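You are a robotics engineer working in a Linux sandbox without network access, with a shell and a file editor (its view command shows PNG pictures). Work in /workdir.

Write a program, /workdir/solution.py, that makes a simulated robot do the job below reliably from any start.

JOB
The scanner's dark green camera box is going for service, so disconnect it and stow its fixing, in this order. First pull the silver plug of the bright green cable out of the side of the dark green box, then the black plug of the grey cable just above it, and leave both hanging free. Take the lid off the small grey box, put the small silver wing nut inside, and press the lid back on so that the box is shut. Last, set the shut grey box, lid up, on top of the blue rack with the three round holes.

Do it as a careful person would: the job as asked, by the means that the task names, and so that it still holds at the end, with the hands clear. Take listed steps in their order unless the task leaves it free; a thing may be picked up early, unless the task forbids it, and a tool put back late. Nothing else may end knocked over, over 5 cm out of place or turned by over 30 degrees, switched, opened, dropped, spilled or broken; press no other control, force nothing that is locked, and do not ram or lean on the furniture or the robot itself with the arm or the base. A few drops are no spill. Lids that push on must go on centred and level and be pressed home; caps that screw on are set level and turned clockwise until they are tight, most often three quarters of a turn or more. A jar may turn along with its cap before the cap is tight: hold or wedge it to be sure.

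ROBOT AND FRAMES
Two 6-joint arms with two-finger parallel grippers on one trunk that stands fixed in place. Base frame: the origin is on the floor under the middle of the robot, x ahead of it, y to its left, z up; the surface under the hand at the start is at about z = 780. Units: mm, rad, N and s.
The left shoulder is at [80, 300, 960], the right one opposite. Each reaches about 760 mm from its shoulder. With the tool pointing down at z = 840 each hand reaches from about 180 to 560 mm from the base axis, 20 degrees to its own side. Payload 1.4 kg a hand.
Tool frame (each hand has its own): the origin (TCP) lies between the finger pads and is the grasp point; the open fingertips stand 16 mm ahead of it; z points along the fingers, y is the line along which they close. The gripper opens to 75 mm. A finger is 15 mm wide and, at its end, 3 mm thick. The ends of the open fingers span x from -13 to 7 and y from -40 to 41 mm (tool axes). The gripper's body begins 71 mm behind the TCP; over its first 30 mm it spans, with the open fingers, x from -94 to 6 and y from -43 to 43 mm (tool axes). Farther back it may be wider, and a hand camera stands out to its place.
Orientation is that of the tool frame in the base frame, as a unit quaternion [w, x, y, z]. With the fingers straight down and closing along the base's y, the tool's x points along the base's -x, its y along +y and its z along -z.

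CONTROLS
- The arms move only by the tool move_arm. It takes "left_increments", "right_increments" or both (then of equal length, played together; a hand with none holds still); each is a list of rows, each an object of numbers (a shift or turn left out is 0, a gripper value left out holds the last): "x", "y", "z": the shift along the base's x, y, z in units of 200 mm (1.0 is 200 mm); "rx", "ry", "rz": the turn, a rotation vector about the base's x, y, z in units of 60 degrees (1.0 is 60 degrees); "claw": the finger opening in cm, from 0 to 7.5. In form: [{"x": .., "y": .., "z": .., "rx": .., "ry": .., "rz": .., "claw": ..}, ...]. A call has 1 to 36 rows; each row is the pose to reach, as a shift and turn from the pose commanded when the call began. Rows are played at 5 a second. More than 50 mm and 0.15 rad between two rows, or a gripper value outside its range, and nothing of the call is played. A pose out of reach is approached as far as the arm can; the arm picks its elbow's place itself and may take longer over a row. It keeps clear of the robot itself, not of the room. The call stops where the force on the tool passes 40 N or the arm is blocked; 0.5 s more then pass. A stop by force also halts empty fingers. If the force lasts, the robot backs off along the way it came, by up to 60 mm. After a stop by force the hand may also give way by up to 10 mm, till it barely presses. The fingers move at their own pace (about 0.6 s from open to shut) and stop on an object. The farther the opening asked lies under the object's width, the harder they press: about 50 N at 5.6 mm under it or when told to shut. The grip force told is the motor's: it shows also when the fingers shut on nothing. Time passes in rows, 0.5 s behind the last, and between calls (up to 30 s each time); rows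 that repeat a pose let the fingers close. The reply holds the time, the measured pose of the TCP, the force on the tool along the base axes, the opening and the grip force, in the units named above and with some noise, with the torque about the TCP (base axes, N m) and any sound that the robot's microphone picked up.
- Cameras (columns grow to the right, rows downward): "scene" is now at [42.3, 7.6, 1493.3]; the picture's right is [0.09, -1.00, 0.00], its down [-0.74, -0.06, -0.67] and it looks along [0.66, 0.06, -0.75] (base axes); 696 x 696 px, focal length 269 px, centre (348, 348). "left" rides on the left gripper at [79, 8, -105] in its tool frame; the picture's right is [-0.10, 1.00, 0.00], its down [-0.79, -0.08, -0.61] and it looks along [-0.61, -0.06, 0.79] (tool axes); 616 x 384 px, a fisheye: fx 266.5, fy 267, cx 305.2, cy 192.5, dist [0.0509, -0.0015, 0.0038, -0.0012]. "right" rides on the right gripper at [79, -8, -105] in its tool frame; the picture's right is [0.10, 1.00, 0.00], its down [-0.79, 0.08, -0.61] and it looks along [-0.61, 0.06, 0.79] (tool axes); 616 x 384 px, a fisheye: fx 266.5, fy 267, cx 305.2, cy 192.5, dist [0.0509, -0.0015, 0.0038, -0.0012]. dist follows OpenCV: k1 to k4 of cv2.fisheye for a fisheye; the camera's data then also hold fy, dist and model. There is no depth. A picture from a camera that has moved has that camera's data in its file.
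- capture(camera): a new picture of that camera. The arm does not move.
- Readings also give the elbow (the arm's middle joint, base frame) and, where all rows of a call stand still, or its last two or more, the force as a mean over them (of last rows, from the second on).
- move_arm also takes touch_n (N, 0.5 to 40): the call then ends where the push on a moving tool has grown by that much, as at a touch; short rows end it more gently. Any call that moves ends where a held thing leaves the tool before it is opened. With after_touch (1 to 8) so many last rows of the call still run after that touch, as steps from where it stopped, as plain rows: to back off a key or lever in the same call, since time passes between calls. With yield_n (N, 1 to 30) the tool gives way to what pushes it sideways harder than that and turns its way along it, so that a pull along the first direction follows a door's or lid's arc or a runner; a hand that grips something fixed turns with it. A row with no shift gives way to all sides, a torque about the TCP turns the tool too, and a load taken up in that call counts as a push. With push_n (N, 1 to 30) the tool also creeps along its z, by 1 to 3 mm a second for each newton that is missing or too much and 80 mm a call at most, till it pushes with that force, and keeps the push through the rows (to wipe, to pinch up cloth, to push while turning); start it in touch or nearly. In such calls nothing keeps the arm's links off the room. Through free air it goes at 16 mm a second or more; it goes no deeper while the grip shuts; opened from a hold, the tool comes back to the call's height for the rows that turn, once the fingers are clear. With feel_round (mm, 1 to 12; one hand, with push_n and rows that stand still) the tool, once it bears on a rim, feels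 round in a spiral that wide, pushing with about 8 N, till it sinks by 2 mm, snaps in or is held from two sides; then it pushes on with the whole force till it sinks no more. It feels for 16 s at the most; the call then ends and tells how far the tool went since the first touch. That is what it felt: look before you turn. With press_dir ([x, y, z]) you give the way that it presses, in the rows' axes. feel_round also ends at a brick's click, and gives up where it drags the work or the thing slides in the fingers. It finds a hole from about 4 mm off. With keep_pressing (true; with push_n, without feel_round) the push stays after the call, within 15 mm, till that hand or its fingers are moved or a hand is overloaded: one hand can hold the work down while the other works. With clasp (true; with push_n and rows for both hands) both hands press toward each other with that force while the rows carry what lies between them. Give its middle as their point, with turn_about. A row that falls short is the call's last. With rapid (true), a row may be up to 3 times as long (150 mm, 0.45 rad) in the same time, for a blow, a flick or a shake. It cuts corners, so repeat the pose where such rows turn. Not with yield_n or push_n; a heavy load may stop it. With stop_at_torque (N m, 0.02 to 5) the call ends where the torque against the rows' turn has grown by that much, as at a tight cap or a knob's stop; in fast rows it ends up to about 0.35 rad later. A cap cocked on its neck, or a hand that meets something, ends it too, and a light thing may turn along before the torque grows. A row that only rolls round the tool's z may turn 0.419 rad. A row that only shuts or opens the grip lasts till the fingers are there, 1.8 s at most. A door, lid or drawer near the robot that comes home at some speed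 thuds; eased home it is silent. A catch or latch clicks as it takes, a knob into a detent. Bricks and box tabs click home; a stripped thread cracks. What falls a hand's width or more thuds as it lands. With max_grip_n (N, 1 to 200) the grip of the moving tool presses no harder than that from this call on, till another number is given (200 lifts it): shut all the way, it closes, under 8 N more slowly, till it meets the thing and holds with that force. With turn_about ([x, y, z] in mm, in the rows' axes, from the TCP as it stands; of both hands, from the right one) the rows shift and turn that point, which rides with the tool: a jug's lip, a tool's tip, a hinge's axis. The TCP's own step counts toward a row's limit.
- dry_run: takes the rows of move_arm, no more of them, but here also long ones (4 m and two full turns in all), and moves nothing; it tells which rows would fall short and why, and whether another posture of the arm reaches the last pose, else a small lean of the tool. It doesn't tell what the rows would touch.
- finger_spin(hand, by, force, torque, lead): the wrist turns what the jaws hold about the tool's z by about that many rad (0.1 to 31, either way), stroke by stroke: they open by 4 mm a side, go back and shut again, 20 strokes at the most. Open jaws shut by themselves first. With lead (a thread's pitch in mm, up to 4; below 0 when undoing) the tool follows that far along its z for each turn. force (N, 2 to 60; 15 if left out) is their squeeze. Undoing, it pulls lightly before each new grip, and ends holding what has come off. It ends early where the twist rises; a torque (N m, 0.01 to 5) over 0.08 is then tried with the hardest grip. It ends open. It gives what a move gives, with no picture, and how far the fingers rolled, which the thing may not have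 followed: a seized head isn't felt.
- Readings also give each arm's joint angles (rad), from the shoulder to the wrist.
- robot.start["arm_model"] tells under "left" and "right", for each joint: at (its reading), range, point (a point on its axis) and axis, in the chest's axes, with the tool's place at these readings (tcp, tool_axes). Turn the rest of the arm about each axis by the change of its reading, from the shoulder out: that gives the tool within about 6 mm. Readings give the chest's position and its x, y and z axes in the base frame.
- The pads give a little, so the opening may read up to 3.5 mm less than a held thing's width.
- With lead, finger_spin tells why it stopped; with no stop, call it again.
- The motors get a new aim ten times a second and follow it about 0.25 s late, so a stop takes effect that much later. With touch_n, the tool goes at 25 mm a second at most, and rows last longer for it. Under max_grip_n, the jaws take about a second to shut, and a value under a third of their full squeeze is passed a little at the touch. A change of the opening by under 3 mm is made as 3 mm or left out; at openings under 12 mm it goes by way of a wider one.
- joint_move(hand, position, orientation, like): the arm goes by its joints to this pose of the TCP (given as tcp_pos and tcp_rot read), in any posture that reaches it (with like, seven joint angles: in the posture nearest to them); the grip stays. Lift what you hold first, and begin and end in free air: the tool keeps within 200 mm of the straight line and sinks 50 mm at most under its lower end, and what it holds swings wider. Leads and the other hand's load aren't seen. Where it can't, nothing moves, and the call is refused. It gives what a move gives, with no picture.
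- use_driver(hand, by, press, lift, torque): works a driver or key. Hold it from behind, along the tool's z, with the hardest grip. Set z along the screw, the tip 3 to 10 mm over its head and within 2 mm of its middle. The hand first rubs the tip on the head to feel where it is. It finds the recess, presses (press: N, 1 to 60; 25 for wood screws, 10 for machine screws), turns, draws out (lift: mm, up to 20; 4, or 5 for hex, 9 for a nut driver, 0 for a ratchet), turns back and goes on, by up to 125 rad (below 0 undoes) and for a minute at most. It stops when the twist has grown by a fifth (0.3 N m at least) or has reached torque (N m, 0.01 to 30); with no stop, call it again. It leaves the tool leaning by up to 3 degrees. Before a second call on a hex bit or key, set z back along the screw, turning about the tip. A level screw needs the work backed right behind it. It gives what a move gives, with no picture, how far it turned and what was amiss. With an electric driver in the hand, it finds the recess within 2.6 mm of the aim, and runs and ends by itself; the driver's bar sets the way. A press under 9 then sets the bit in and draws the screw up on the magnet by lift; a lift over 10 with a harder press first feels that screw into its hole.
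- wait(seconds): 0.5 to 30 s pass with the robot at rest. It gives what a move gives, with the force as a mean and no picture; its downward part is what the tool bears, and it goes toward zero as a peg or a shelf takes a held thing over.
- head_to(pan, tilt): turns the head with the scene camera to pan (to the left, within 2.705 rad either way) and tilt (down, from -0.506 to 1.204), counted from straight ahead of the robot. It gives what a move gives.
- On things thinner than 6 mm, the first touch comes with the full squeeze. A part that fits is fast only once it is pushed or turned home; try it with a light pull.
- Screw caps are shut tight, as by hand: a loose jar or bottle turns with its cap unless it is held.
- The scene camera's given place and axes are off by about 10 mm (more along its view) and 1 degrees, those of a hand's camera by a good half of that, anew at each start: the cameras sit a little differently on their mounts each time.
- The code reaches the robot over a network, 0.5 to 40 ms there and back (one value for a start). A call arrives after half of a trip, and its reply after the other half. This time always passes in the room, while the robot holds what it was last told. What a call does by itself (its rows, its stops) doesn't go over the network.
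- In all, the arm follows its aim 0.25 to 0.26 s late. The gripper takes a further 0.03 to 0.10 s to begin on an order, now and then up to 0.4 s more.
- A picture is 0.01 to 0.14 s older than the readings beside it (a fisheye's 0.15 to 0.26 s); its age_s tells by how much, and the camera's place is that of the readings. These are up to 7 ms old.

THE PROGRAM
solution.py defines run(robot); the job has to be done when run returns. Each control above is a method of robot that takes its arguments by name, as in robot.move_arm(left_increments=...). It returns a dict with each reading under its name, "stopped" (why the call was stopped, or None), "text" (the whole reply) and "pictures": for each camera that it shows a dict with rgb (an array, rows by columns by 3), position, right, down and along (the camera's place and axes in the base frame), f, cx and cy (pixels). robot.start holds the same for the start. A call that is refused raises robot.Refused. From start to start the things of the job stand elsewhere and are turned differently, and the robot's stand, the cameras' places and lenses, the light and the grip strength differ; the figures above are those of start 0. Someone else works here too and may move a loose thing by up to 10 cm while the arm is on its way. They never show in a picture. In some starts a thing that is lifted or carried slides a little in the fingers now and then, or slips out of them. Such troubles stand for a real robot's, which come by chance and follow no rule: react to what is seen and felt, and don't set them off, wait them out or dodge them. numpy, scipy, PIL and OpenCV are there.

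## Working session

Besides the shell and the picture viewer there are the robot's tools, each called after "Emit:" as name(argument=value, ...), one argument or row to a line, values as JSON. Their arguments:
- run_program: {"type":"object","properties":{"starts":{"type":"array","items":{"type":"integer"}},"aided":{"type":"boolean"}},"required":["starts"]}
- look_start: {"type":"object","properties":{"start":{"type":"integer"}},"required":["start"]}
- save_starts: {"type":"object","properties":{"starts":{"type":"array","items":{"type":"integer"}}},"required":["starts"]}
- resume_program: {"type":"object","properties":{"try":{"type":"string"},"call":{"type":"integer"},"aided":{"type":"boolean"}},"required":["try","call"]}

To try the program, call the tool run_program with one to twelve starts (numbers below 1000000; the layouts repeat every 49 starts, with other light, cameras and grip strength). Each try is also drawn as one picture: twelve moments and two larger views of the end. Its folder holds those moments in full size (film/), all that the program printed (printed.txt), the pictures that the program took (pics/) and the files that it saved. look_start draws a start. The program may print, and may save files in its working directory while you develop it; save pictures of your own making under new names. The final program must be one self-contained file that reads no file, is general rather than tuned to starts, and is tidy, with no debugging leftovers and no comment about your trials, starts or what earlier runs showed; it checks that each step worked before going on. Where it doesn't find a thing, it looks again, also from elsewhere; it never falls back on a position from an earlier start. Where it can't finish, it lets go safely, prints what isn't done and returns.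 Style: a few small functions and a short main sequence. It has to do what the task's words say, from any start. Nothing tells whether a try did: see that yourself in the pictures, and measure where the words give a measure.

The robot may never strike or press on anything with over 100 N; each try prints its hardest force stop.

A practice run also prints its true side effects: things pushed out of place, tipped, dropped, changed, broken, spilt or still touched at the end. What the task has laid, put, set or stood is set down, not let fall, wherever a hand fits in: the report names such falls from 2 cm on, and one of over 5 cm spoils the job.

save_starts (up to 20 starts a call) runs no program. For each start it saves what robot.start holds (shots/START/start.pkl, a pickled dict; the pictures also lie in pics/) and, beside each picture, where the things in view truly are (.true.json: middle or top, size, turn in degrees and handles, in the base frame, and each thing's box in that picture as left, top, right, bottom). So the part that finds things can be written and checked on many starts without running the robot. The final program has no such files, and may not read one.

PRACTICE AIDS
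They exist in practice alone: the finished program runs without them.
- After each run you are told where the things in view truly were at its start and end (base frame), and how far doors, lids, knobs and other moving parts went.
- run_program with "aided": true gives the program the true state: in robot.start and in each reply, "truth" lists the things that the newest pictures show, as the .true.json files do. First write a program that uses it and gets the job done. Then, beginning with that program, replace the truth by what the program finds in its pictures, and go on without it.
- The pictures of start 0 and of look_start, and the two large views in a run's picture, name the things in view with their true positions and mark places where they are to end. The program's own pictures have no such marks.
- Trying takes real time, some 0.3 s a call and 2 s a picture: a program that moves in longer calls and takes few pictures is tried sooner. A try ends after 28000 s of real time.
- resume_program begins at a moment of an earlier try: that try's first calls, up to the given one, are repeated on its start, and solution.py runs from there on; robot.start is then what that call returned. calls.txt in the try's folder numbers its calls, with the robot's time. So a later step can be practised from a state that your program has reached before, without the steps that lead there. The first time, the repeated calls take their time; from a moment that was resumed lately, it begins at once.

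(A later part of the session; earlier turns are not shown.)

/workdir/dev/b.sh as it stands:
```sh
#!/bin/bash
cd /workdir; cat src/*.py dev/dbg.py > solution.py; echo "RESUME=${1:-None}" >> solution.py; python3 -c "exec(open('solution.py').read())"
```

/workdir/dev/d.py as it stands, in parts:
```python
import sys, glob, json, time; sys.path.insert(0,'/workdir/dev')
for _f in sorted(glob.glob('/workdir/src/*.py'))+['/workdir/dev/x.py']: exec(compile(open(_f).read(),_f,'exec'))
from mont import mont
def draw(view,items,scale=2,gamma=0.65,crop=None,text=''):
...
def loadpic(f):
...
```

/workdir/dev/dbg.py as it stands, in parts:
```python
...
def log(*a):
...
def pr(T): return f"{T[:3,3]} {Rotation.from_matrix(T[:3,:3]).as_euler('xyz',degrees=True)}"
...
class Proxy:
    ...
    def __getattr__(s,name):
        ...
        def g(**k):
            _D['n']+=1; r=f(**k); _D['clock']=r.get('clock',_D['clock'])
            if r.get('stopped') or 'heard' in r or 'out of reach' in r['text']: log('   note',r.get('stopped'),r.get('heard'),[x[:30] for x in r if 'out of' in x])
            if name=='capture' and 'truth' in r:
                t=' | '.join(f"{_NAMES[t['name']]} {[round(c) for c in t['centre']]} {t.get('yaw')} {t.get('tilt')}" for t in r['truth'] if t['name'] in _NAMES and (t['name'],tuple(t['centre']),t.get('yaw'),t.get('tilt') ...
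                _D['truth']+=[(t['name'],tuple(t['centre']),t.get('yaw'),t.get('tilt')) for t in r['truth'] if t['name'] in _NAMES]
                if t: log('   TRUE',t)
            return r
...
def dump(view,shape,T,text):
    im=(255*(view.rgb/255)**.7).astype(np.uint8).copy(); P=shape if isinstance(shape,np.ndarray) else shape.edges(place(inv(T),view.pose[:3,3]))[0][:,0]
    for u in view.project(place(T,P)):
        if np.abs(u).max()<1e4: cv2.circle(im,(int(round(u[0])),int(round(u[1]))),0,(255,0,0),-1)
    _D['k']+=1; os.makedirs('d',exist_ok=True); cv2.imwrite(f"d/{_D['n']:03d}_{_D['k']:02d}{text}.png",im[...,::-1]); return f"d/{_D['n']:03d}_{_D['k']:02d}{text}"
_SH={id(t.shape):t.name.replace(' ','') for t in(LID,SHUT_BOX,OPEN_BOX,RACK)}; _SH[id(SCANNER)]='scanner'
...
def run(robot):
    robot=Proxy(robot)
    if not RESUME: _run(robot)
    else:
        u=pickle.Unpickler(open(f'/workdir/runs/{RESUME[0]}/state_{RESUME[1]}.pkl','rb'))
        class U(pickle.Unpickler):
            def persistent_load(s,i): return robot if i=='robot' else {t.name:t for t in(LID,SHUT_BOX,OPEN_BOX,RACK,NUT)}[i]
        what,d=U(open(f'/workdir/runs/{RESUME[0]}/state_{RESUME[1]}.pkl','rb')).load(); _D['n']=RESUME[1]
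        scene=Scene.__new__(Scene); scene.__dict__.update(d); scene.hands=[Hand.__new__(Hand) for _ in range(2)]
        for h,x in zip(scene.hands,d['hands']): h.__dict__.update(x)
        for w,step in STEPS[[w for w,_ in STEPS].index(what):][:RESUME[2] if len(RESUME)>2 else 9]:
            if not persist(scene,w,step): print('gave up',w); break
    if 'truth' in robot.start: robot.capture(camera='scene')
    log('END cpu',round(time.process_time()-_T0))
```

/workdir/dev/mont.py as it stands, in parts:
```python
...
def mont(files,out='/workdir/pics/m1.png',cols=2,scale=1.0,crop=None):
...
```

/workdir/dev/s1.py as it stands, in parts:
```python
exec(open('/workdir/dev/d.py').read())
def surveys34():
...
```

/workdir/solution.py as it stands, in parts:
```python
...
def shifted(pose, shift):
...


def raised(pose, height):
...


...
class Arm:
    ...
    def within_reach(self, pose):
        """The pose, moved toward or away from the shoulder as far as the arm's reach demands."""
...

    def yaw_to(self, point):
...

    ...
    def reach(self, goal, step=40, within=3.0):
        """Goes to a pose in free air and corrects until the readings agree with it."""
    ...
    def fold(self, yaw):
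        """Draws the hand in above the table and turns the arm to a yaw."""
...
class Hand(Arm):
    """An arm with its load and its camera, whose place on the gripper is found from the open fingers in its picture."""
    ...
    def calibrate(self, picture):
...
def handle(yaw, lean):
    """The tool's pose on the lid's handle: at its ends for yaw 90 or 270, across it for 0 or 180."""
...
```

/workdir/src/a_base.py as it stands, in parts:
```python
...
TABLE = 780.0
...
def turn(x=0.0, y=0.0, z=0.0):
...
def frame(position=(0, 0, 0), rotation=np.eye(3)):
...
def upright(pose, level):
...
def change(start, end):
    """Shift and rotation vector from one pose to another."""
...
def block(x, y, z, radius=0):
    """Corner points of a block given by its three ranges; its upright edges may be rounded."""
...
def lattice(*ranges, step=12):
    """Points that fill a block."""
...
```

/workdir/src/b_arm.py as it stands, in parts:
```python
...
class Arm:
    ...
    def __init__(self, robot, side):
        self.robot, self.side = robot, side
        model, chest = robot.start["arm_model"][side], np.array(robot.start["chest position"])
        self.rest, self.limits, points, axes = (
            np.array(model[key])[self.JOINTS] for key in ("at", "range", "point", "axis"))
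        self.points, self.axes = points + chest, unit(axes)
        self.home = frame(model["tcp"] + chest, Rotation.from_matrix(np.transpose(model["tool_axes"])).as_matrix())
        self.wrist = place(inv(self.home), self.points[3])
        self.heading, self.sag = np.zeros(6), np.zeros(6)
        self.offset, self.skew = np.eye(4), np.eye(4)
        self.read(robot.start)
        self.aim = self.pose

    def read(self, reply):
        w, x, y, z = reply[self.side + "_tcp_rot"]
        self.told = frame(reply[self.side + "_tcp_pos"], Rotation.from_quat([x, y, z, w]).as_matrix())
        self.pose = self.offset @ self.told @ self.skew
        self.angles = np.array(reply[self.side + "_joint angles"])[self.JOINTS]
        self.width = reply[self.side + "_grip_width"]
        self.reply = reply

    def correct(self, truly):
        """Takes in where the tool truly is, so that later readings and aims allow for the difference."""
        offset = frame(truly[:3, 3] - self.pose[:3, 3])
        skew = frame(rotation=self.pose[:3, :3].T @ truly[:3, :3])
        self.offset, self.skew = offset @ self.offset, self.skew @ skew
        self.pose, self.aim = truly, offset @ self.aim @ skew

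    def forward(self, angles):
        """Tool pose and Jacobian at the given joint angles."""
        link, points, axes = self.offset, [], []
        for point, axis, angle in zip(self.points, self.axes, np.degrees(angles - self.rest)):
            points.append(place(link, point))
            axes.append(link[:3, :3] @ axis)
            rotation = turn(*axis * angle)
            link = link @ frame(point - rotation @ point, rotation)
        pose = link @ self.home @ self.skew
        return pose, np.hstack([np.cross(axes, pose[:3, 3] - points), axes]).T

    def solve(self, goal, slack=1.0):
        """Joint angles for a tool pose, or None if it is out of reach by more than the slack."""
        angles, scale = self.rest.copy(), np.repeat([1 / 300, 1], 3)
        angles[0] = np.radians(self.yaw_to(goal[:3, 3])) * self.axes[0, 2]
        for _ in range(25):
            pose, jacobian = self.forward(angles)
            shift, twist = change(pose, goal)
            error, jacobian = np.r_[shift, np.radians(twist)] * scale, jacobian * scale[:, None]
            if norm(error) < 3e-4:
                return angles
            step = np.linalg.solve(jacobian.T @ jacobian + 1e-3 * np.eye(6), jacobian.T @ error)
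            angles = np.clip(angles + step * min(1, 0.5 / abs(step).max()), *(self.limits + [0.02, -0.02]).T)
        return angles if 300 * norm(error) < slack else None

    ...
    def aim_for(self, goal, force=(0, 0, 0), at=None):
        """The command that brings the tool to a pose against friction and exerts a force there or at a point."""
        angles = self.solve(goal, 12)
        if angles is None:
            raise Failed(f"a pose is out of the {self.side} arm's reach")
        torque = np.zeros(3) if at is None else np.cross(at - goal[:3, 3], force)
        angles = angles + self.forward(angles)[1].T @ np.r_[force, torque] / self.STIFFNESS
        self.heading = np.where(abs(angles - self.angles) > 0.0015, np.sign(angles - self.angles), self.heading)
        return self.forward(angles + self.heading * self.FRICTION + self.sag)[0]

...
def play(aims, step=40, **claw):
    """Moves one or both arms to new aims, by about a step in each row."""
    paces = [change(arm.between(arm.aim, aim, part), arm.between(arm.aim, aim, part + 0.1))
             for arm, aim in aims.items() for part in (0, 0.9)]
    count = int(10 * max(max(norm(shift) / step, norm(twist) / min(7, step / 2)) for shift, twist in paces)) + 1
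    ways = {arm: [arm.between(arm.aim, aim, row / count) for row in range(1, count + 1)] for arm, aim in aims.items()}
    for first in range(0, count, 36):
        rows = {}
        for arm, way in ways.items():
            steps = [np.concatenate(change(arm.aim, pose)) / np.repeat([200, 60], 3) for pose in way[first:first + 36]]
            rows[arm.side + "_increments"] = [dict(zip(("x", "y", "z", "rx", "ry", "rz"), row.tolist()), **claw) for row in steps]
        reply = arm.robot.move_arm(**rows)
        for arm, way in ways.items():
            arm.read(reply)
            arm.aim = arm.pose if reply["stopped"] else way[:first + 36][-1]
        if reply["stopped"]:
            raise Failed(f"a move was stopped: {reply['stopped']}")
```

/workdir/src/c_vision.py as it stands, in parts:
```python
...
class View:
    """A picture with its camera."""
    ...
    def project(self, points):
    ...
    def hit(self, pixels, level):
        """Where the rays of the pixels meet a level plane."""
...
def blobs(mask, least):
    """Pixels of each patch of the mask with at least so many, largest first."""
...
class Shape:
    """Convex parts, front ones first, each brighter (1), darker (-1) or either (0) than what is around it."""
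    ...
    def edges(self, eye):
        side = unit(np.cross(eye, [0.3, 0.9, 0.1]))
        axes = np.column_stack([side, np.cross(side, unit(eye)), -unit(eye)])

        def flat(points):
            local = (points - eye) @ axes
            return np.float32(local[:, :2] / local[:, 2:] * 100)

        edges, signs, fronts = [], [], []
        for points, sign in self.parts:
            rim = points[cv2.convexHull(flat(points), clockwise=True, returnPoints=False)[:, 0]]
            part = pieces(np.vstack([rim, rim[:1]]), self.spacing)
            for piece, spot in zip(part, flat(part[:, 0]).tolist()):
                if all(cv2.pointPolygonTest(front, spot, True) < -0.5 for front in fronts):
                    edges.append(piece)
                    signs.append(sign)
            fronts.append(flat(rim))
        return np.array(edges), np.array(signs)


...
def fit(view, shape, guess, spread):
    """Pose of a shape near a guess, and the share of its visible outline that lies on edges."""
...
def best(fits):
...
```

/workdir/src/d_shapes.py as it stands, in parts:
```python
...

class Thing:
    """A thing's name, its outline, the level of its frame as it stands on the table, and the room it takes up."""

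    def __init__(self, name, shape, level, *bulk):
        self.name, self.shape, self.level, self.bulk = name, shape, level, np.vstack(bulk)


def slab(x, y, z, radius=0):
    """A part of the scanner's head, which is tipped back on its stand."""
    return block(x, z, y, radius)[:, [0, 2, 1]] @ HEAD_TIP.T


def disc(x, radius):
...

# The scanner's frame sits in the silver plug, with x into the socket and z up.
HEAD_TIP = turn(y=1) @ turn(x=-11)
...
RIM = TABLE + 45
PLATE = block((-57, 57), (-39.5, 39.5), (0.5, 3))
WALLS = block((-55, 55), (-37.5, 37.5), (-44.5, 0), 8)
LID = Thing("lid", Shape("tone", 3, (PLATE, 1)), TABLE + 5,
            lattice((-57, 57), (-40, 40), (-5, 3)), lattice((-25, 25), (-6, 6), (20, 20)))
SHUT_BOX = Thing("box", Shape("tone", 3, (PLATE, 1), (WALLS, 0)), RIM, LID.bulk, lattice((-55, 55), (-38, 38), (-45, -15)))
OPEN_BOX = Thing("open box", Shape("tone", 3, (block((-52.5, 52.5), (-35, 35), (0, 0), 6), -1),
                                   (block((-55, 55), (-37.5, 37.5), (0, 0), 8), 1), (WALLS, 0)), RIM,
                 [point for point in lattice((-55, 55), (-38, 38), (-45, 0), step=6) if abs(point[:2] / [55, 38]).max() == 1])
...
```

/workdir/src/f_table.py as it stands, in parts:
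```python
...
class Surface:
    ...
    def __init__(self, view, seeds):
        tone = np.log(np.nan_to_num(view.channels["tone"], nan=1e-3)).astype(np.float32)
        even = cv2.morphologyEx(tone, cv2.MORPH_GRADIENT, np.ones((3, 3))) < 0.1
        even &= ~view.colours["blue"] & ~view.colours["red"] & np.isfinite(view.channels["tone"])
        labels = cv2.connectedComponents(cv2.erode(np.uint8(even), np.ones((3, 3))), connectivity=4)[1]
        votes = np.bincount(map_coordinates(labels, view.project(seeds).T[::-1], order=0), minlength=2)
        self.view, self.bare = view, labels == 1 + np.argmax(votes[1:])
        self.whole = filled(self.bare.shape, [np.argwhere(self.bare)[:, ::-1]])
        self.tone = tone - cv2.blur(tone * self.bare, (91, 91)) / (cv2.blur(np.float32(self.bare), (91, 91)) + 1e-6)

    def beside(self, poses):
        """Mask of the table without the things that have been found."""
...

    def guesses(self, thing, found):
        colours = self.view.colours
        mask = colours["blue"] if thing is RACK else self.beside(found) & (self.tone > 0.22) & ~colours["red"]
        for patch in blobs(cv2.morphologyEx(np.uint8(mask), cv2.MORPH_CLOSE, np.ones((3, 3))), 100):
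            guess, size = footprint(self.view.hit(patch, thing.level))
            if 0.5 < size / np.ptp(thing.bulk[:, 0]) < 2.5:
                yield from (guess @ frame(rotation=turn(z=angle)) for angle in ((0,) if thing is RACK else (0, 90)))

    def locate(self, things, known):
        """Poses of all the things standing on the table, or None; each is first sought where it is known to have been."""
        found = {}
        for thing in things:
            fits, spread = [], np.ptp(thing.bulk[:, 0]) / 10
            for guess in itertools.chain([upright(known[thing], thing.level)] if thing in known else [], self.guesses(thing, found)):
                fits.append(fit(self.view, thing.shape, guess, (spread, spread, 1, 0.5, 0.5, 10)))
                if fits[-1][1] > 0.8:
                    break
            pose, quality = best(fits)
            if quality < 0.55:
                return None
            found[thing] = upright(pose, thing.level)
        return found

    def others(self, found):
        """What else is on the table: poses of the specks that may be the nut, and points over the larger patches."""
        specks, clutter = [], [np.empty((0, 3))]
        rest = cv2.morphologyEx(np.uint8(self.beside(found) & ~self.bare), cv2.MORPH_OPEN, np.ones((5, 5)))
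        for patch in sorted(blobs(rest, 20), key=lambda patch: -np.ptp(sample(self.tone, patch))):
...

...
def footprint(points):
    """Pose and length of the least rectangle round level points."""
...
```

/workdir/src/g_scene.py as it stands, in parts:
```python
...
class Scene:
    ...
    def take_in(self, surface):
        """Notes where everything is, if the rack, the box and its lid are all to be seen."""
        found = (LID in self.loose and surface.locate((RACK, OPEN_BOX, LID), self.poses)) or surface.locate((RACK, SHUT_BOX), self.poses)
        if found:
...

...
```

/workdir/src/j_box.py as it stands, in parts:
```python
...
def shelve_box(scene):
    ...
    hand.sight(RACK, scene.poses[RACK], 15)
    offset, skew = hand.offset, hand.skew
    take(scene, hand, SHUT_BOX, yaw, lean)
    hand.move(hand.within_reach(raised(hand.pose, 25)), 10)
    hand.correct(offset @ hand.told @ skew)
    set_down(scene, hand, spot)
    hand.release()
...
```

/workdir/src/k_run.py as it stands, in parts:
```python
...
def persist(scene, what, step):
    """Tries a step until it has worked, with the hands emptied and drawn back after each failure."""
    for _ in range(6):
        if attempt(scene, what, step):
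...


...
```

View /workdir/pics/m1.png

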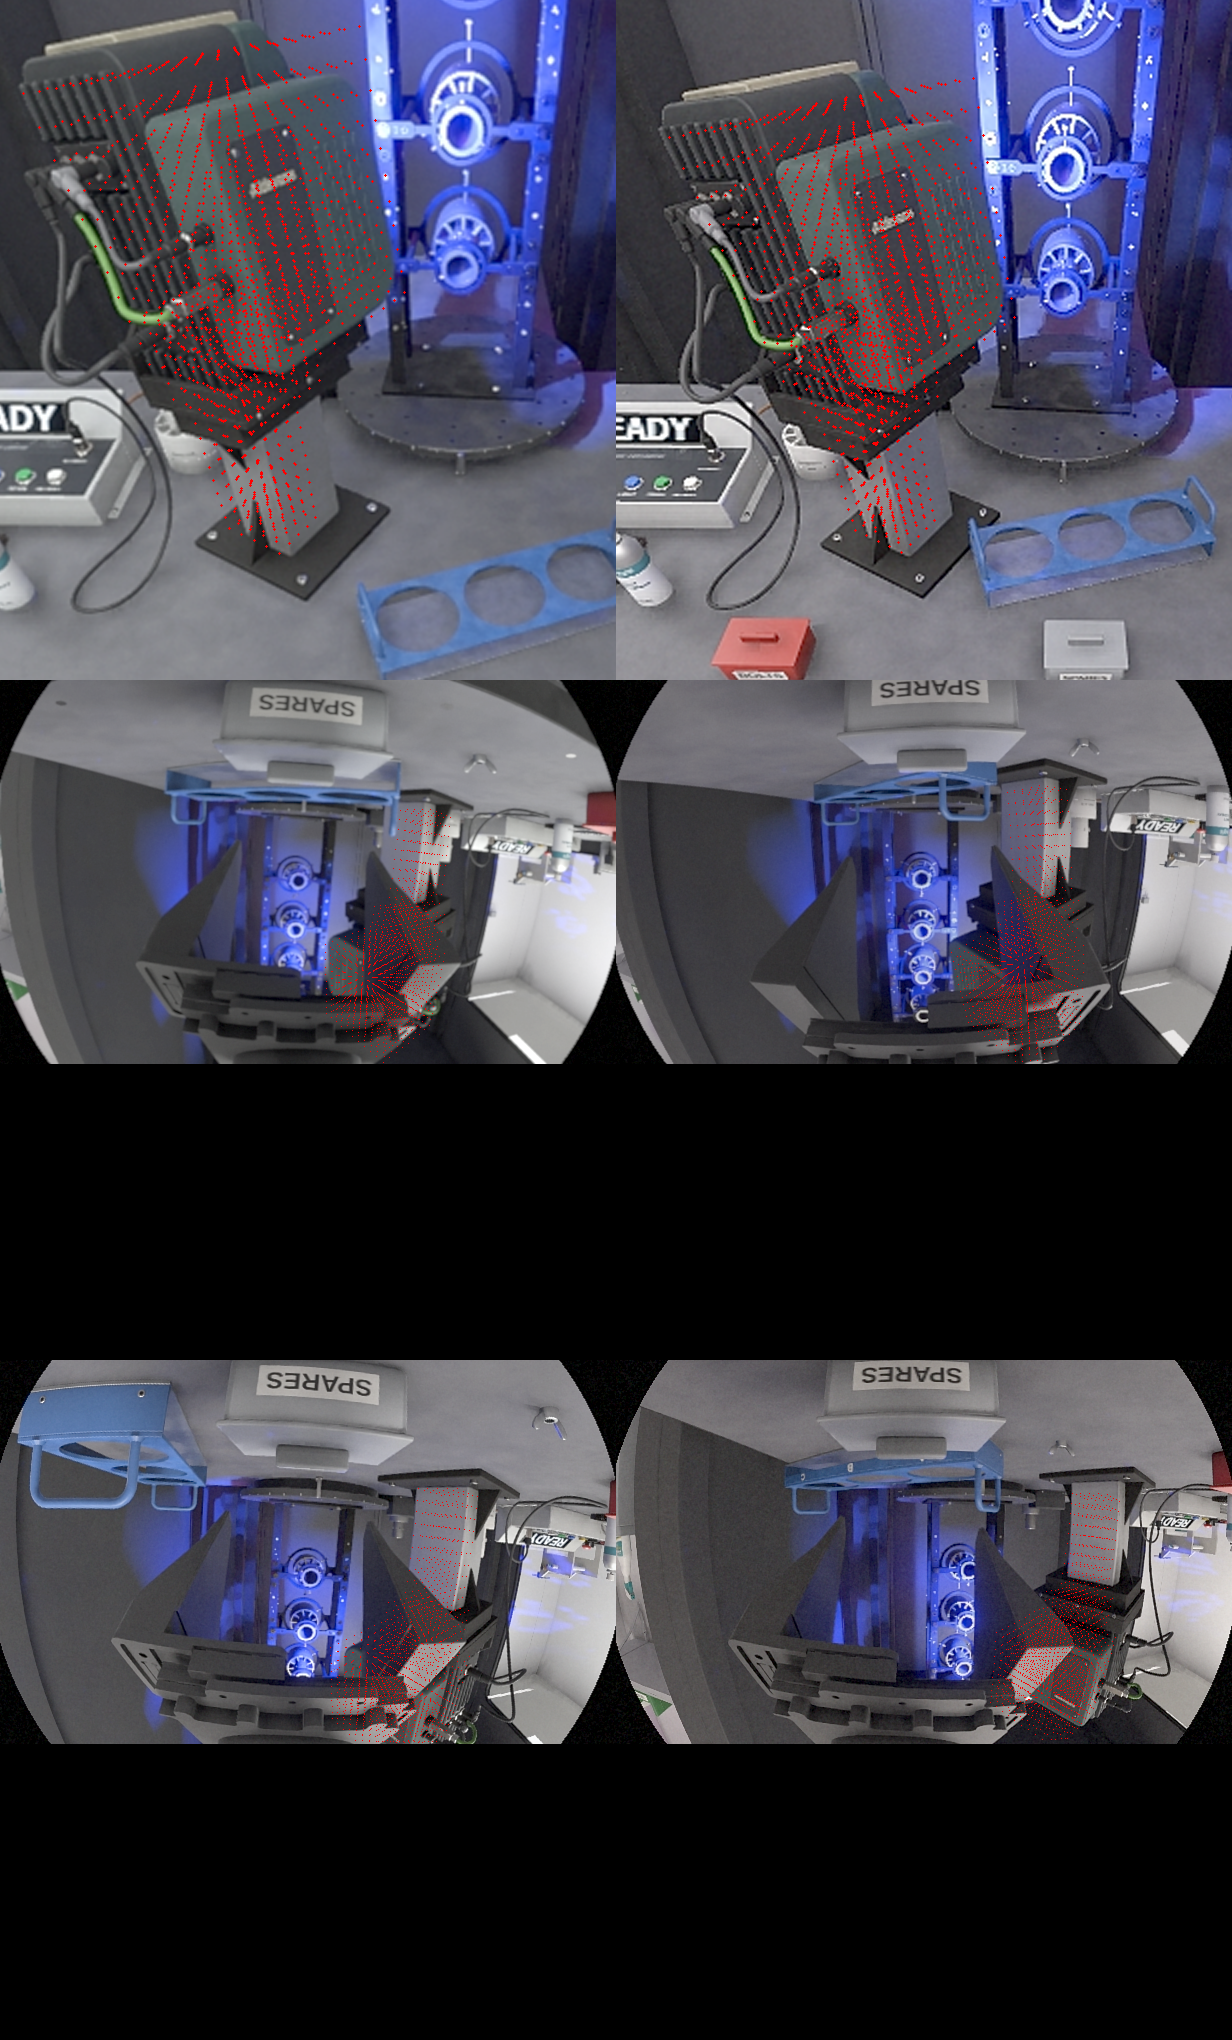

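```bash
cd /workdir; rm pics/m1.png; ls runs/035_start0/pics | grep -v json | tr '\n' ' '; du -sh runs/035_start0; df -h /workdir | tail -1
```

```text
000_left.png 000_right.png 000_scene.png 007_left.png 010_left.png 024_left.png 028_left.png 049_scene.png 057_right.png 061_right.png 069_right.png 075_right.png 089_left.png 116_right.png 123_right.png 139_scene.png 147_right.png 167_scene.png 176_right.png 195_scene.png 203_right.png 222_scene.png 230_right.png 249_scene.png 259_right.png 278_scene.png 286_right.png 296_scene.png 70M	runs/035_start0
/dev/vda        252G  2.5G   79G   4% /
```

```bash
cd /workdir; cat >> dev/d.py <<'E'
def fits(pattern):
    """recorded fits: yields (file, view, record)"""
    for f in sorted(glob.glob('/workdir/runs/'+pattern+'.pkl')):
        run=f.split('/d/')[0]; n=int(f.split('/d/')[1][:3]); r=pickle.load(open(f,'rb'))
        try: p=pickle.load(open(f'{run}/d/{n:03d}.pic','rb'))
        except FileNotFoundError:
            caps=[int(l.split()[0]) for l in open(run+'/calls.txt') if 'capture' in l]
            if n not in caps: continue
            p=loadpic([g for g in sorted(glob.glob(run+'/pics/*.png')) if '/000_' not in g][caps.index(n)])
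        v=View(p,r['pose']); m=np.unpackbits(r['nan'])[:v.rgb[...,0].size].reshape(v.rgb.shape[:2])>0
        for c in v.channels.values(): c[m]=np.nan
        yield f[14:-4],v,r
E
python3 - <<'E'
s=open('/workdir/dev/dbg.py').read()
s=s.replace("""            if name=='capture' and 'truth' in r:""","""            if name=='capture': os.makedirs('d',exist_ok=True); pickle.dump({**list(r['pictures'].values())[0],'truth':r.get('truth')},open(f"d/{_D['n']:03d}.pic",'wb'))
            if name=='capture' and 'truth' in r:""").replace('{text}.png"','{text}.jpg"')
open('/workdir/dev/dbg.py','w').write(s)
exec(open('/workdir/dev/d.py').read())
p=loadpic('runs/035_start0/pics/139_scene.png'); v=View(p)
T=frame([424,-257,825],turn(z=-53)); m=v.project(T[:3,3]).astype(int); c=(m[0]-50,m[1]-40,m[0]+50,m[1]+50)
a=draw(v,[],scale=4,crop=c); b=draw(v,[(OPEN_BOX.shape,T)],scale=4,crop=c)
mont([a,b,np.array(__import__('PIL.Image').Image.open(glob.glob('runs/035_start0/d/094*openbox.png')[0]))[:360,110:510]],cols=3)
E
```

```text
(no output)
```

View /workdir/pics/m1.png

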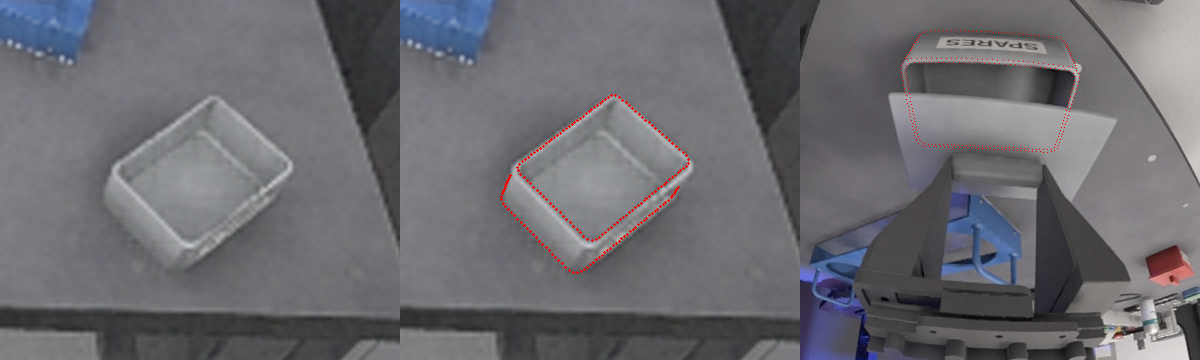

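```bash
cd /workdir; cat > dev/e25.py <<'E'
import pickle
def run(robot):
    H=[Hand(robot,s) for s in('left','right')]; out=[]
    bs=sorted([t for t in robot.start['truth'] if t['name']=='parts box'],key=lambda t:t['centre'][1]); b=bs[0]
    grey=frame([*b['centre'][:2],825],turn(z=b['yaw'])); red=shifted(grey,[0,450,0])
    for h in H: h.fold(85*h.sign)
    for h,box,ps in ((H[1],grey,[(0,20),(30,20),(60,20),(90,15),(-25,20),(30,35),(0,35),(60,35),(30,8)]),(H[0],grey,[(0,20),(-30,20),(-60,20),(-90,15),(25,20),(-30,35),(-30,8)]),(H[0],red,[(20,20),(-20,20),(60,20),(20,35)])):
        h.fold(h.yaw_to(box[:3,3]))
        for yaw,lean in ps:
            try: h.reach(h.within_reach(raised(box@handle(90+yaw,lean),55)))
            except Failed as e: print(e); continue
            h.read(robot.wait(seconds=.5)); p=robot.capture(camera=h.side)['pictures'][h.side]
            if h.certainty<.9: h.calibrate(p)
            out.append(dict(side=h.side,box=box,red=box is red,told=h.told,angles=h.angles,p=p,yl=(yaw,lean)))
        h.fold(85*h.sign)
    pickle.dump((out,{h.side:h.camera for h in H},{k:v for k,v in robot.start.items() if k!='pictures'}),open('cal.pkl','wb'))
E
cat src/*.py dev/e25.py > solution.py
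```

```text
(no output)
```

Emit:
run_program(
  starts=[7,9,32],
  aided=true,
)

```text
start 7: the program ran to its end; ended at 116 s after 95 calls; force stops 0; side effects: none; picture: runs/036_start7/film.png
truly, at the start (base frame, mm): data plug middle [650.0, 176.0, 1226.0], turned -120.0 degrees; trigger plug middle [659.0, 181.0, 1268.0], turned -120.0 degrees; parts box middle [460.0, -22.0, 802.0], turned -90.0 degrees; wing nut middle [461.0, 128.0, 790.0], turned 7.0 degrees; blue component rack middle [700.0, -155.0, 830.0], turned -137.0 degrees; parts box lid middle [460.0, 428.0, 835.0], turned -90.0 degrees; parts box middle [460.0, 428.0, 802.0], turned -90.0 degrees; parts box lid middle [460.0, -22.0, 835.0], turned -90.0 degrees; spray can button middle [655.0, 565.0, 927.0], slid to -0.0 (shut 0.0, open 4.0); matting spray can middle [655.0, 565.0, 848.0], turned -90.0 degrees; black scanner lead middle [762.0, 397.0, 937.0]; black link cable middle [707.0, 339.0, 1161.0]; green data cable middle [654.0, 241.0, 1241.0]
truly, at the end (base frame, mm): data plug middle [650.0, 176.0, 1226.0], turned -120.0 degrees; trigger plug middle [659.0, 181.0, 1268.0], turned -120.0 degrees; parts box middle [460.0, -22.0, 802.0], turned -90.0 degrees; wing nut middle [461.0, 128.0, 790.0], turned 7.0 degrees; blue component rack middle [700.0, -155.0, 830.0], turned -137.0 degrees; gauge block middle [420.0, 720.0, 794.0], turned -85.0 degrees; gauge block middle [420.0, 785.0, 791.0], turned -89.0 degrees
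truly, parts that move: spray can button slides from 0 (shut) to 4 (open) mm: -0 at the start, -0 to -0 on the way, -0 at the end; camera box data socket slides from 0 (shut) to 0 (open) mm: -0 at the start, -0 to -0 on the way, -0 at the end; camera box trigger socket slides from 0 (shut) to 0 (open) mm: 0 at the start, 0 to 0 on the way, 0 at the end; bench scale tare button slides from 0 (shut) to 2 (open) mm: -0 at the start, -0 to -0 on the way, -0 at the end

start 9: the program ran to its end; ended at 119 s after 95 calls; force stops 0; side effects: none; picture: runs/036_start9/film.png
truly, at the start (base frame, mm): data plug middle [550.0, 226.0, 1226.0], turned -120.0 degrees; trigger plug middle [559.0, 231.0, 1268.0], turned -120.0 degrees; parts box middle [439.0, -50.0, 802.0], turned -90.0 degrees; wing nut middle [432.0, 56.0, 790.0], turned 63.0 degrees; blue component rack middle [739.0, -214.0, 830.0], turned -92.0 degrees; parts box lid middle [439.0, 400.0, 835.0], turned -90.0 degrees; parts box middle [439.0, 400.0, 802.0], turned -90.0 degrees; parts box lid middle [439.0, -50.0, 835.0], turned -90.0 degrees; black scanner lead middle [662.0, 447.0, 937.0]; black link cable middle [607.0, 389.0, 1161.0]; spray can button middle [555.0, 615.0, 927.0], slid to -0.0 (shut 0.0, open 4.0); matting spray can middle [555.0, 615.0, 848.0], turned -90.0 degrees; green data cable middle [554.0, 291.0, 1241.0]; camera box data socket middle [579.0, 209.0, 1226.0], slid to -0.0 (shut 0.0, open 0.0); grey trigger cable middle [554.0, 282.0, 1270.0]; camera box trigger socket middle [587.0, 215.0, 1268.0], slid to 0.0 (shut 0.0, open 0.0)
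truly, at the end (base frame, mm): data plug middle [550.0, 226.0, 1226.0], turned -120.0 degrees; trigger plug middle [559.0, 231.0, 1268.0], turned -120.0 degrees; parts box middle [439.0, -50.0, 802.0], turned -90.0 degrees; wing nut middle [432.0, 56.0, 790.0], turned 63.0 degrees; blue component rack middle [739.0, -214.0, 830.0], turned -92.0 degrees; gauge block middle [320.0, 770.0, 794.0], turned -85.0 degrees; gauge block tray middle [320.0, 835.0, 784.0], turned -90.0 degrees; sponge middle [410.0, 780.0, 796.0]; parts box lid middle [439.0, 400.0, 835.0], turned -90.0 degrees; parts box middle [439.0, 400.0, 802.0], turned -90.0 degrees
truly, parts that move: spray can button slides from 0 (shut) to 4 (open) mm: -0 at the start, -0 to -0 on the way, -0 at the end; camera box data socket slides from 0 (shut) to 0 (open) mm: -0 at the start, -0 to -0 on the way, -0 at the end; camera box trigger socket slides from 0 (shut) to 0 (open) mm: 0 at the start, 0 to 0 on the way, 0 at the end; calibrate key slides from 0 (shut) to 3 (open) mm: -0 at the start, -0 to -0 on the way, -0 at the end

start 32: the program ran to its end; ended at 115 s after 95 calls; force stops 0; side effects: none; picture: runs/036_start32/film.png
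truly, at the start (base frame, mm): data plug middle [650.0, 226.0, 1226.0], turned -120.0 degrees; trigger plug middle [659.0, 231.0, 1268.0], turned -120.0 degrees; parts box middle [403.0, -50.0, 802.0], turned -90.0 degrees; wing nut middle [481.0, 75.0, 790.0], turned -72.0 degrees; blue component rack middle [648.0, -63.0, 830.0], turned -103.0 degrees; parts box lid middle [403.0, 400.0, 835.0], turned -90.0 degrees; parts box middle [403.0, 400.0, 802.0], turned -90.0 degrees; parts box lid middle [403.0, -50.0, 835.0], turned -90.0 degrees; black scanner lead middle [762.0, 447.0, 937.0]; matting spray can middle [655.0, 615.0, 848.0], turned -90.0 degrees; spray can button middle [655.0, 615.0, 927.0], slid to -0.0 (shut 0.0, open 4.0); black link cable middle [707.0, 389.0, 1161.0]; green data cable middle [654.0, 291.0, 1241.0]
truly, at the end (base frame, mm): data plug middle [650.0, 226.0, 1226.0], turned -120.0 degrees; trigger plug middle [659.0, 231.0, 1268.0], turned -120.0 degrees; parts box middle [403.0, -50.0, 802.0], turned -90.0 degrees; wing nut middle [481.0, 75.0, 790.0], turned -72.0 degrees; blue component rack middle [648.0, -63.0, 830.0], turned -103.0 degrees; parts box lid middle [403.0, 400.0, 835.0], turned -90.0 degrees; parts box middle [403.0, 400.0, 802.0], turned -90.0 degrees; gauge block middle [420.0, 770.0, 794.0], turned -85.0 degrees
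truly, parts that move: spray can button slides from 0 (shut) to 4 (open) mm: -0 at the start, -0 to -0 on the way, -0 at the end; camera box data socket slides from 0 (shut) to 0 (open) mm: -0 at the start, -0 to -0 on the way, -0 at the end; camera box trigger socket slides from 0 (shut) to 0 (open) mm: 0 at the start, 0 to 0 on the way, 0 at the end
```

```bash
cd /workdir; cat > dev/c1.py <<'E'
exec(open('/workdir/dev/d.py').read())
import os
RED=Shape('green',3,(np.vstack([PLATE]),0),(WALLS,-1))
if not os.path.exists('dev/c1.pkl'):
    D=[]
    for f in sorted(glob.glob('runs/036*/cal.pkl')):
        out,cam,s=pickle.load(open(f,'rb'))
        for o in out:
            v=View(o.pop('p'),o['told']@cam[o['side']]); T,q=fit(v,RED if o['red'] else SHUT_BOX.shape,o['box'],(12,12,12,4,4,4)); o['true']=o['box']@inv(T)@o['told']; o['q']=q
        D.append((f,out,s))
    pickle.dump(D,open('dev/c1.pkl','wb'))
for f,out,s in pickle.load(open('dev/c1.pkl','rb')):
    class R: start=s
    for side in('right','left'):
        a=Arm(R,side); O=[o for o in out if o['side']==side and o['q']>.6]; o0=O[0]
        FK=lambda q:a.forward(q)[0]
        def model(o,x): return shifted(o['told']@inv(FK(o['angles']))@FK(o['angles']+np.radians(x[3:])),x[:3])
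        res=lambda x,L:np.concatenate([np.concatenate(change(model(o,x),o['true']))*[1,1,1,2,2,2] for o in L])
        x1=least_squares(lambda x:res(np.r_[x[:3],0,0,0,x[3:]],[o0]),np.zeros(6)).x; x1=np.r_[x1[:3],0,0,0,x1[3:]]
        xa=least_squares(lambda x:np.r_[res(x,O),x[:3]/2],np.zeros(9)).x
        print(f[5:16],side,len(O),'all',xa,'rms',res(xa,O).std().round(1),'FKerr',max(norm(change(FK(o['angles']),o['told'])[0]) for o in O).round(1))
        sk=lambda o:shifted(o['told'],change(o0['told'],o0['true'])[0])@frame(rotation=o0['told'][:3,:3].T@o0['true'][:3,:3])
        for n,m in(('skew ',sk),('wrist',lambda o:model(o,x1)),('all  ',lambda o:model(o,xa))):
            E=[change(m(o),o['true']) for o in O]
            print('   ',n,'tilt',np.array([norm(e[1][:2]) for e in E]),'xy',np.array([norm(e[0][:2]) for e in E]).round().astype(int),'z',np.array([e[0][2] for e in E]).round().astype(int))
E
python3 dev/c1.py
```

```text
036_start32 right 9 all [ 7.7  2.7 -0.9 -0.4  0.9 -0.7  3.5  2.8 -1. ] rms 1.1 FKerr 0.8
    skew  tilt [0.  3.5 5.9 7.6 2.3 2.8 0.4 5.6 3.1] xy [0 2 1 4 0 1 2 1 1] z [ 0 -1 -1  2  1 -7 -3 -6  4]
    wrist tilt [0.  1.  1.3 1.4 0.5 0.3 0.2 0.8 0.6] xy [0 2 2 4 0 1 1 1 1] z [ 0  0  0  1  0 -2 -2  0  2]
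    all   tilt [0.6 0.8 0.8 0.8 0.9 0.3 0.5 0.4 0.8] xy [1 2 1 4 1 2 1 1 1] z [ 0  0  0  1  1 -3 -2 -1  3]
036_start32 left 11 all [-8.2  3.9  2.2  0.3 -0.3  1.3 -2.9 -0.4  1. ] rms 1.5 FKerr 0.7
    skew  tilt [0.  1.4 1.8 2.7 1.5 1.  1.7 1.4 2.8 1.4 1.2] xy [ 0  0  3  6  2  1  2  9  8 11  7] z [0 1 2 1 0 2 0 4 3 2 5]
    wrist tilt [0.  0.3 0.9 0.9 0.4 0.2 1.3 2.7 1.8 1.4 2.4] xy [0 0 2 6 2 1 2 3 6 9 4] z [ 0  0  1  2  1 -1  2  3  3  2  2]
    all   tilt [1.  1.  0.3 0.3 0.9 0.9 1.1 2.1 1.5 0.9 1.7] xy [2 2 1 5 1 1 1 2 1 4 2] z [-2 -1  0  0 -1 -1 -1  2  2  1  2]
036_start7/ right 9 all [ 1.8 -0.9 -1.6  0.2 -0.1  0.5  0.4  0.6 -2.8] rms 1.4 FKerr 0.9
    skew  tilt [0.  2.4 1.6 2.  0.6 0.8 0.6 2.5 1.6] xy [0 3 4 6 1 0 1 6 2] z [ 0  1  0  1  0 -2 -1 -3  1]
    wrist tilt [0.  2.  1.3 1.7 0.1 0.4 0.6 2.4 1.1] xy [0 2 3 6 1 1 1 4 1] z [ 0  1  1  1  0 -2 -2 -2  2]
    all   tilt [0.9 1.3 0.7 0.8 1.  0.6 0.6 1.6 0.7] xy [1 3 2 4 1 2 0 3 2] z [ 0  1  1  1  0 -1 -1 -2  1]
036_start7/ left 11 all [-13.3   2.2   0.9   0.1  -0.2   1.   -3.7  -0.8  -1.2] rms 2.0 FKerr 1.0
    skew  tilt [0.  2.1 2.8 4.1 1.8 1.6 2.4 1.7 4.1 1.5 1.7] xy [ 0  2  2  2  1  2  3 10  8  8  7] z [ 0  1  2  0 -1  4 -1  7  7  5 10]
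    wrist tilt [0.  0.3 0.9 1.1 0.2 0.5 0.9 3.1 2.5 1.4 2.5] xy [ 0  2  1  2  1  1  3  5  8 10  7] z [ 0  0  2  1  0 -1  2  6  7  5  5]
    all   tilt [1.3 1.4 0.4 0.3 1.1 0.9 1.5 2.6 2.3 0.6 2.3] xy [1 1 2 4 2 0 2 2 2 5 3] z [-3 -2 -1 -3 -3 -2 -2  4  4  3  4]
036_start9/ right 9 all [ 6.1  0.4 -2.  -0.4  0.6 -0.4  2.7  0.5 -1.8] rms 1.4 FKerr 0.7
    skew  tilt [0.  1.9 3.9 5.4 1.1 1.8 0.8 5.7 2.3] xy [0 1 2 5 1 1 1 6 2] z [ 0 -1  0  2  1 -5 -2 -5  4]
    wrist tilt [0.  0.6 1.4 2.  0.1 0.5 0.8 3.2 1.3] xy [0 1 1 4 1 1 0 4 1] z [ 0  0  1  1  0 -3 -1 -2  3]
    all   tilt [1.1 0.5 0.5 1.  1.1 0.5 0.6 2.3 1. ] xy [1 2 1 4 0 2 1 3 1] z [ 0  0  0  1  0 -2 -1 -3  3]
036_start9/ left 11 all [ 5.1  0.3 -3.4  0.7 -0.6  1.   0.9  1.8 -0.4] rms 1.7 FKerr 1.0
    skew  tilt [0.  2.6 4.9 4.4 1.8 1.5 2.2 3.1 3.5 0.8 3.7] xy [0 2 5 5 2 1 1 8 8 9 8] z [ 0  0 -1 -1  0 -3  1 -1  0 -1 -2]
    wrist tilt [0.  1.  3.3 1.7 0.6 0.3 0.9 2.9 2.6 0.8 3.2] xy [ 0  2  4  6  1  1  1 10 11 13  9] z [ 0  0  0 -1  0 -3  1  0  1 -1 -1]
    all   tilt [1.6 1.7 1.5 0.3 1.8 1.5 0.7 1.8 1.4 0.9 1.6] xy [1 2 5 6 2 1 1 1 2 4 2] z [ 0  0  0 -2 -1 -1  0  1  1  0  2]
```

```bash
cd /workdir; cat > dev/ed.py <<'E'
import glob
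def sub(a,b,all=False):
    fs=[f for f in glob.glob('/workdir/src/*.py') if a in open(f).read()]
    assert len(fs)==1 or (all and fs),(fs,a)
    for f in fs:
        s=open(f).read(); assert all or s.count(a)==1,(s.count(a),a); open(f,'w').write(s.replace(a,b))
def between(a,z,b):
    fs=[f for f in glob.glob('/workdir/src/*.py') if a in open(f).read()]; assert len(fs)==1,(fs,a)
    s=open(fs[0]).read(); i=s.index(a); j=s.index(z,i+1) if z else len(s); open(fs[0],'w').write(s[:i]+b+s[j:])
E
python3 - <<'E'
exec(open('/workdir/dev/ed.py').read())
between('''        self.heading, self.sag = np''','''    def forward(''','''        self.heading, self.sag = np.zeros(6), np.zeros(6)
        self.offset, self.bias = np.zeros(3), np.zeros(6)   # how far the tool and the joints truly lie from their readings
        self.read(robot.start)
        self.aim = self.told

    def read(self, reply):
        angles = np.array(reply[self.side + "_joint angles"])[self.JOINTS]
        self.told, self.angles = self.forward(angles)[0], angles + self.bias
        self.pose = shifted(self.forward(self.angles)[0], self.offset)
        self.width, self.reply = reply[self.side + "_grip_width"], reply

    def correct(self, truly):
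        """Takes in where the tool truly is; an error in its orientation is put down to the wrist's joints."""
        for _ in range(3):
            shift, twist = change(self.pose, truly)
            wrist = np.linalg.solve(self.forward(self.angles)[1][3:, 3:], np.radians(twist))
            self.offset, self.bias = self.offset + shift, self.bias + np.r_[0, 0, 0, wrist]
            self.read(self.reply)

''')
sub('link, points, axes = self.offset, [], []','link, points, axes = np.eye(4), [], []')
sub('pose = link @ self.home @ self.skew','pose = link @ self.home')
sub('''            shift, twist = change(pose, goal)
            error, jacobian = np.r_[shift, np''','''            shift, twist = change(pose, goal)
            error, jacobian = np.r_[shift - self.offset, np''')
sub('self.forward(angles + self.heading','self.forward(angles - self.bias + self.heading')
sub('arm.aim = arm.pose if reply','arm.aim = arm.told if reply')
sub('''    offset, skew = hand.offset, hand.skew
''','''    errors_at_rack = hand.offset, hand.bias
''')
sub('''    hand.correct(offset @ hand.told @ skew)
''','''    hand.offset, hand.bias = errors_at_rack
    hand.read(hand.reply)
''')
between('''class Thing:''','def slab','''class Thing:
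    """A thing's name, the level of its frame as it stands on the table, the room it takes up, and its outline from near and far."""

    def __init__(self, name, level, bulk, shape=None, distant=None):
        self.name, self.level, self.bulk, self.shape, self.distant = name, level, np.vstack(bulk), shape, distant or shape


''')
between('''LID = Thing(''','''WEBS =''','''HANDLE = lattice((-25, 25), (-6, 6), (20, 20))
LID = Thing("lid", TABLE, [HANDLE, lattice((-57, 57), (-40, 40), (0, 0))], Shape("tone", 3, (PLATE, 1)))
SHUT_BOX = Thing("box", RIM, [HANDLE, lattice((-57, 57), (-40, 40), (-45, 3))], Shape("tone", 3, (PLATE, 1), (WALLS, 0)))
OPEN_BOX = Thing("open box", RIM, [point for point in lattice((-55, 55), (-38, 38), (-45, 0), step=6) if abs(point[:2] / [55, 38]).max() == 1],
                 *(Shape("tone", 3, (rim(inner), -1), (rim(outer), 1), (WALLS, 0)) for inner, outer in ((-2.5, 0), (-4, 1))))
NUT = Thing("wing nut", TABLE, [lattice((-19, 19), (-6, 6), (0, 19))])

# The rack's frame sits in the middle of its top plate; the webs between the holes can bear the box.
RACK = Thing("rack", TABLE + 43, [lattice((-190, 190), (-66, 66), (-43, 0)), *(lattice((x, x + 8), (-45, 45), (0, 57)) for x in (-190, 182))],
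             Shape("green", 6, *((disc(x, 54), -1) for x in (-122, 0, 122)), (block((-190, 190), (-66, 66), (-2, 0)), 1)))
''')
sub('''# The scanner's frame sits''','''def rim(margin):
    return block((-55 - margin, 55 + margin), (-37.5 - margin, 37.5 + margin), (0, 0), 8 + margin)


# The scanner's frame sits''')
sub('fit(self.view, thing.shape, guess','fit(self.view, thing.distant, guess')
sub('''return np.float32(local[:, :2] / local[:, 2:] * 100)''','''return np.float32(local[:, :2] / local[:, 2:] * norm(eye))''')
sub('spot, True) < -0.5','spot, True) < -1')
sub('surface.locate((RACK, OPEN_BOX, LID)','surface.locate((RACK, LID, OPEN_BOX)')
E
python3 - <<'E'
exec(open('/workdir/dev/d.py').read())
v=View(loadpic('runs/035_start0/pics/139_scene.png'))
for n,T in(('onbox',frame([429,-258,825],turn(z=-54))),('onlid',frame([450,75,780],turn(z=-46)))):
    for th in (OPEN_BOX,LID,SHUT_BOX):
      for a in (0,90):
        G=frame(v.hit(v.project(T[:3,3]),th.level),T[:3,:3]@turn(z=a))
        P,q=fit(v,th.distant,G,(11,11,1,.5,.5,10)); print(n,th.name,a,pr(P),round(q,2))
E
```

```text
onbox open box 0 [ 420.7 -255.8  824.3] [  0.3  -0.1 -53.3] 0.75
onbox open box 90 [ 441.8 -255.6  825.1] [-0.2 -0.1 37.7] 0.46
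onbox lid 0 [ 446.1 -272.6  780.5] [  0.2  -0.5 -54.1] 0.66
onbox lid 90 [ 465.6 -278.5  780.1] [-0.2 -0.2 41.8] 0.48
onbox box 0 [ 417.7 -254.7  824.6] [  0.8   0.2 -51.3] 0.75
onbox box 90 [ 441.3 -256.   825.1] [-0.2 -0.5 39.4] 0.58
onlid open box 0 [452.6  71.  825.1] [  0.5   0.  -44.3] 0.39
onlid open box 90 [440.4  83.5 825. ] [ 0.  -0.  45.1] 0.34
onlid lid 0 [455.5  71.3 779. ] [ -0.7   0.4 -45.2] 0.99
onlid lid 90 [430.   70.  779.9] [-0.   0.  44.8] 0.45
onlid box 0 [434.2  65.7 824.8] [ -0.3  -0.3 -45.4] 0.54
onlid box 90 [441.   84.2 825. ] [ 0.  -0.  45.1] 0.42
```

```bash
cd /workdir; python3 - <<'E'
exec(open('/workdir/dev/ed.py').read())
between('''    def guesses(self, thing''','''    def others(''','''    def guesses(self, thing, free):
        colours = self.view.colours
        mask = colours["blue"] if thing is RACK else free & (self.tone > 0.22) & ~colours["red"]
        for patch in blobs(cv2.morphologyEx(np.uint8(mask), cv2.MORPH_CLOSE, np.ones((3, 3))), 100):
            guess, size = footprint(self.view.hit(patch, thing.level))
            if 0.5 < size / np.ptp(thing.bulk[:, 0]) < 2.5 and norm(guess[:3, 3] - self.middle) < (750 if thing is RACK else 550):
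                yield from (guess @ frame(rotation=turn(z=angle)) for angle in ((0,) if thing is RACK else (0, 90)))

    def locate(self, things, known):
        """Poses of all the things standing on the table, or None; each is first sought where it is known to have been."""
        found = {}
        for thing in things:
            fits, free, spread = [], self.beside(found), np.ptp(thing.bulk[:, 0]) / 10
            for guess in itertools.chain([upright(known[thing], thing.level)] if thing in known else [], self.guesses(thing, free)):
                pose, quality = fit(self.view, thing.distant, guess, (spread, spread, 1, 0.5, 0.5, 10))
                if all(norm(change(pose, other)[0][:2]) > 70 for other in found.values()):
                    fits.append((pose, quality))
                if best(fits)[1] > 0.8:
                    break
            pose, quality = best(fits)
            if quality < 0.55:
                return None
            found[thing] = upright(pose, thing.level)
        return found

''')
sub('self.view, self.bare = view, labels','self.view, self.middle, self.bare = view, seeds.mean(0), labels')
E
dev/b.sh; cat > dev/l.sh <<'E'
#!/bin/bash
# usage: l.sh run from-pattern [n]
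sed -n "/$2/,\$p" /workdir/runs/$1/log.txt | grep -v "fit locate\|fit <gen\|take_in -> True\|  sight \|  release" | sed -E 's/\[ +/[/g; s/ +\]/]/g; s/\. /  /g; s/\.\]/]/g; s/ +/ /g; s/ cpu [0-9.]+$//; s/-0([] ])/0\1/g' | cut -c1-170 | head -${3:-60}
E
chmod +x dev/l.sh; sed -i 's/for _ in range(6):/for _ in range(TRIES):/' src/k_run.py; sed -i 's/^STEPS = /TRIES = 6\nSTEPS = /' src/k_run.py; echo "TRIES=3" >> dev/dbg.py; dev/b.sh
```

```text
(no output)
```

Emit:
run_program(
  starts=[0],
  aided=true,
)

```text
start 0: the program ran to its end; ended at 603 s after 435 calls; force stops 0; side effects: none; picture: runs/037_start0/film.png
truly, at the start (base frame, mm): data plug middle [650.0, 276.0, 1226.0], turned -120.0 degrees; trigger plug middle [659.0, 281.0, 1268.0], turned -120.0 degrees; parts box middle [460.0, -152.0, 802.0], turned -90.0 degrees; wing nut middle [542.0, -19.0, 790.0], turned 50.0 degrees; blue component rack middle [733.0, -178.0, 830.0], turned 160.0 degrees; parts box lid middle [460.0, 298.0, 835.0], turned -90.0 degrees; parts box middle [460.0, 298.0, 802.0], turned -90.0 degrees; parts box lid middle [460.0, -152.0, 835.0], turned -90.0 degrees; black scanner lead middle [762.0, 497.0, 937.0]; black link cable middle [707.0, 439.0, 1161.0]; green data cable middle [654.0, 341.0, 1241.0]; camera box data socket middle [679.0, 259.0, 1226.0], slid to -0.0 (shut 0.0, open 0.0)
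truly, at the end (base frame, mm): data plug middle [652.0, 295.0, 1178.0], turned -129.0 degrees; trigger plug middle [660.0, 286.0, 1240.0], turned -121.0 degrees; parts box middle [676.0, -157.0, 848.0], turned -61.0 degrees; blue component rack middle [733.0, -178.0, 830.0], turned 160.0 degrees
truly, parts that move: camera box data socket slides from 0 (shut) to 0 (open) mm: -0 at the start, -0 to -0 on the way, 0 at the end; camera box trigger socket slides from 0 (shut) to 0 (open) mm: 0 at the start, 0 to 0 on the way, 0 at the end
Could not press the lid on: the lid did not go home
Could not press the lid on: the lid did not go home
The job is done.
```

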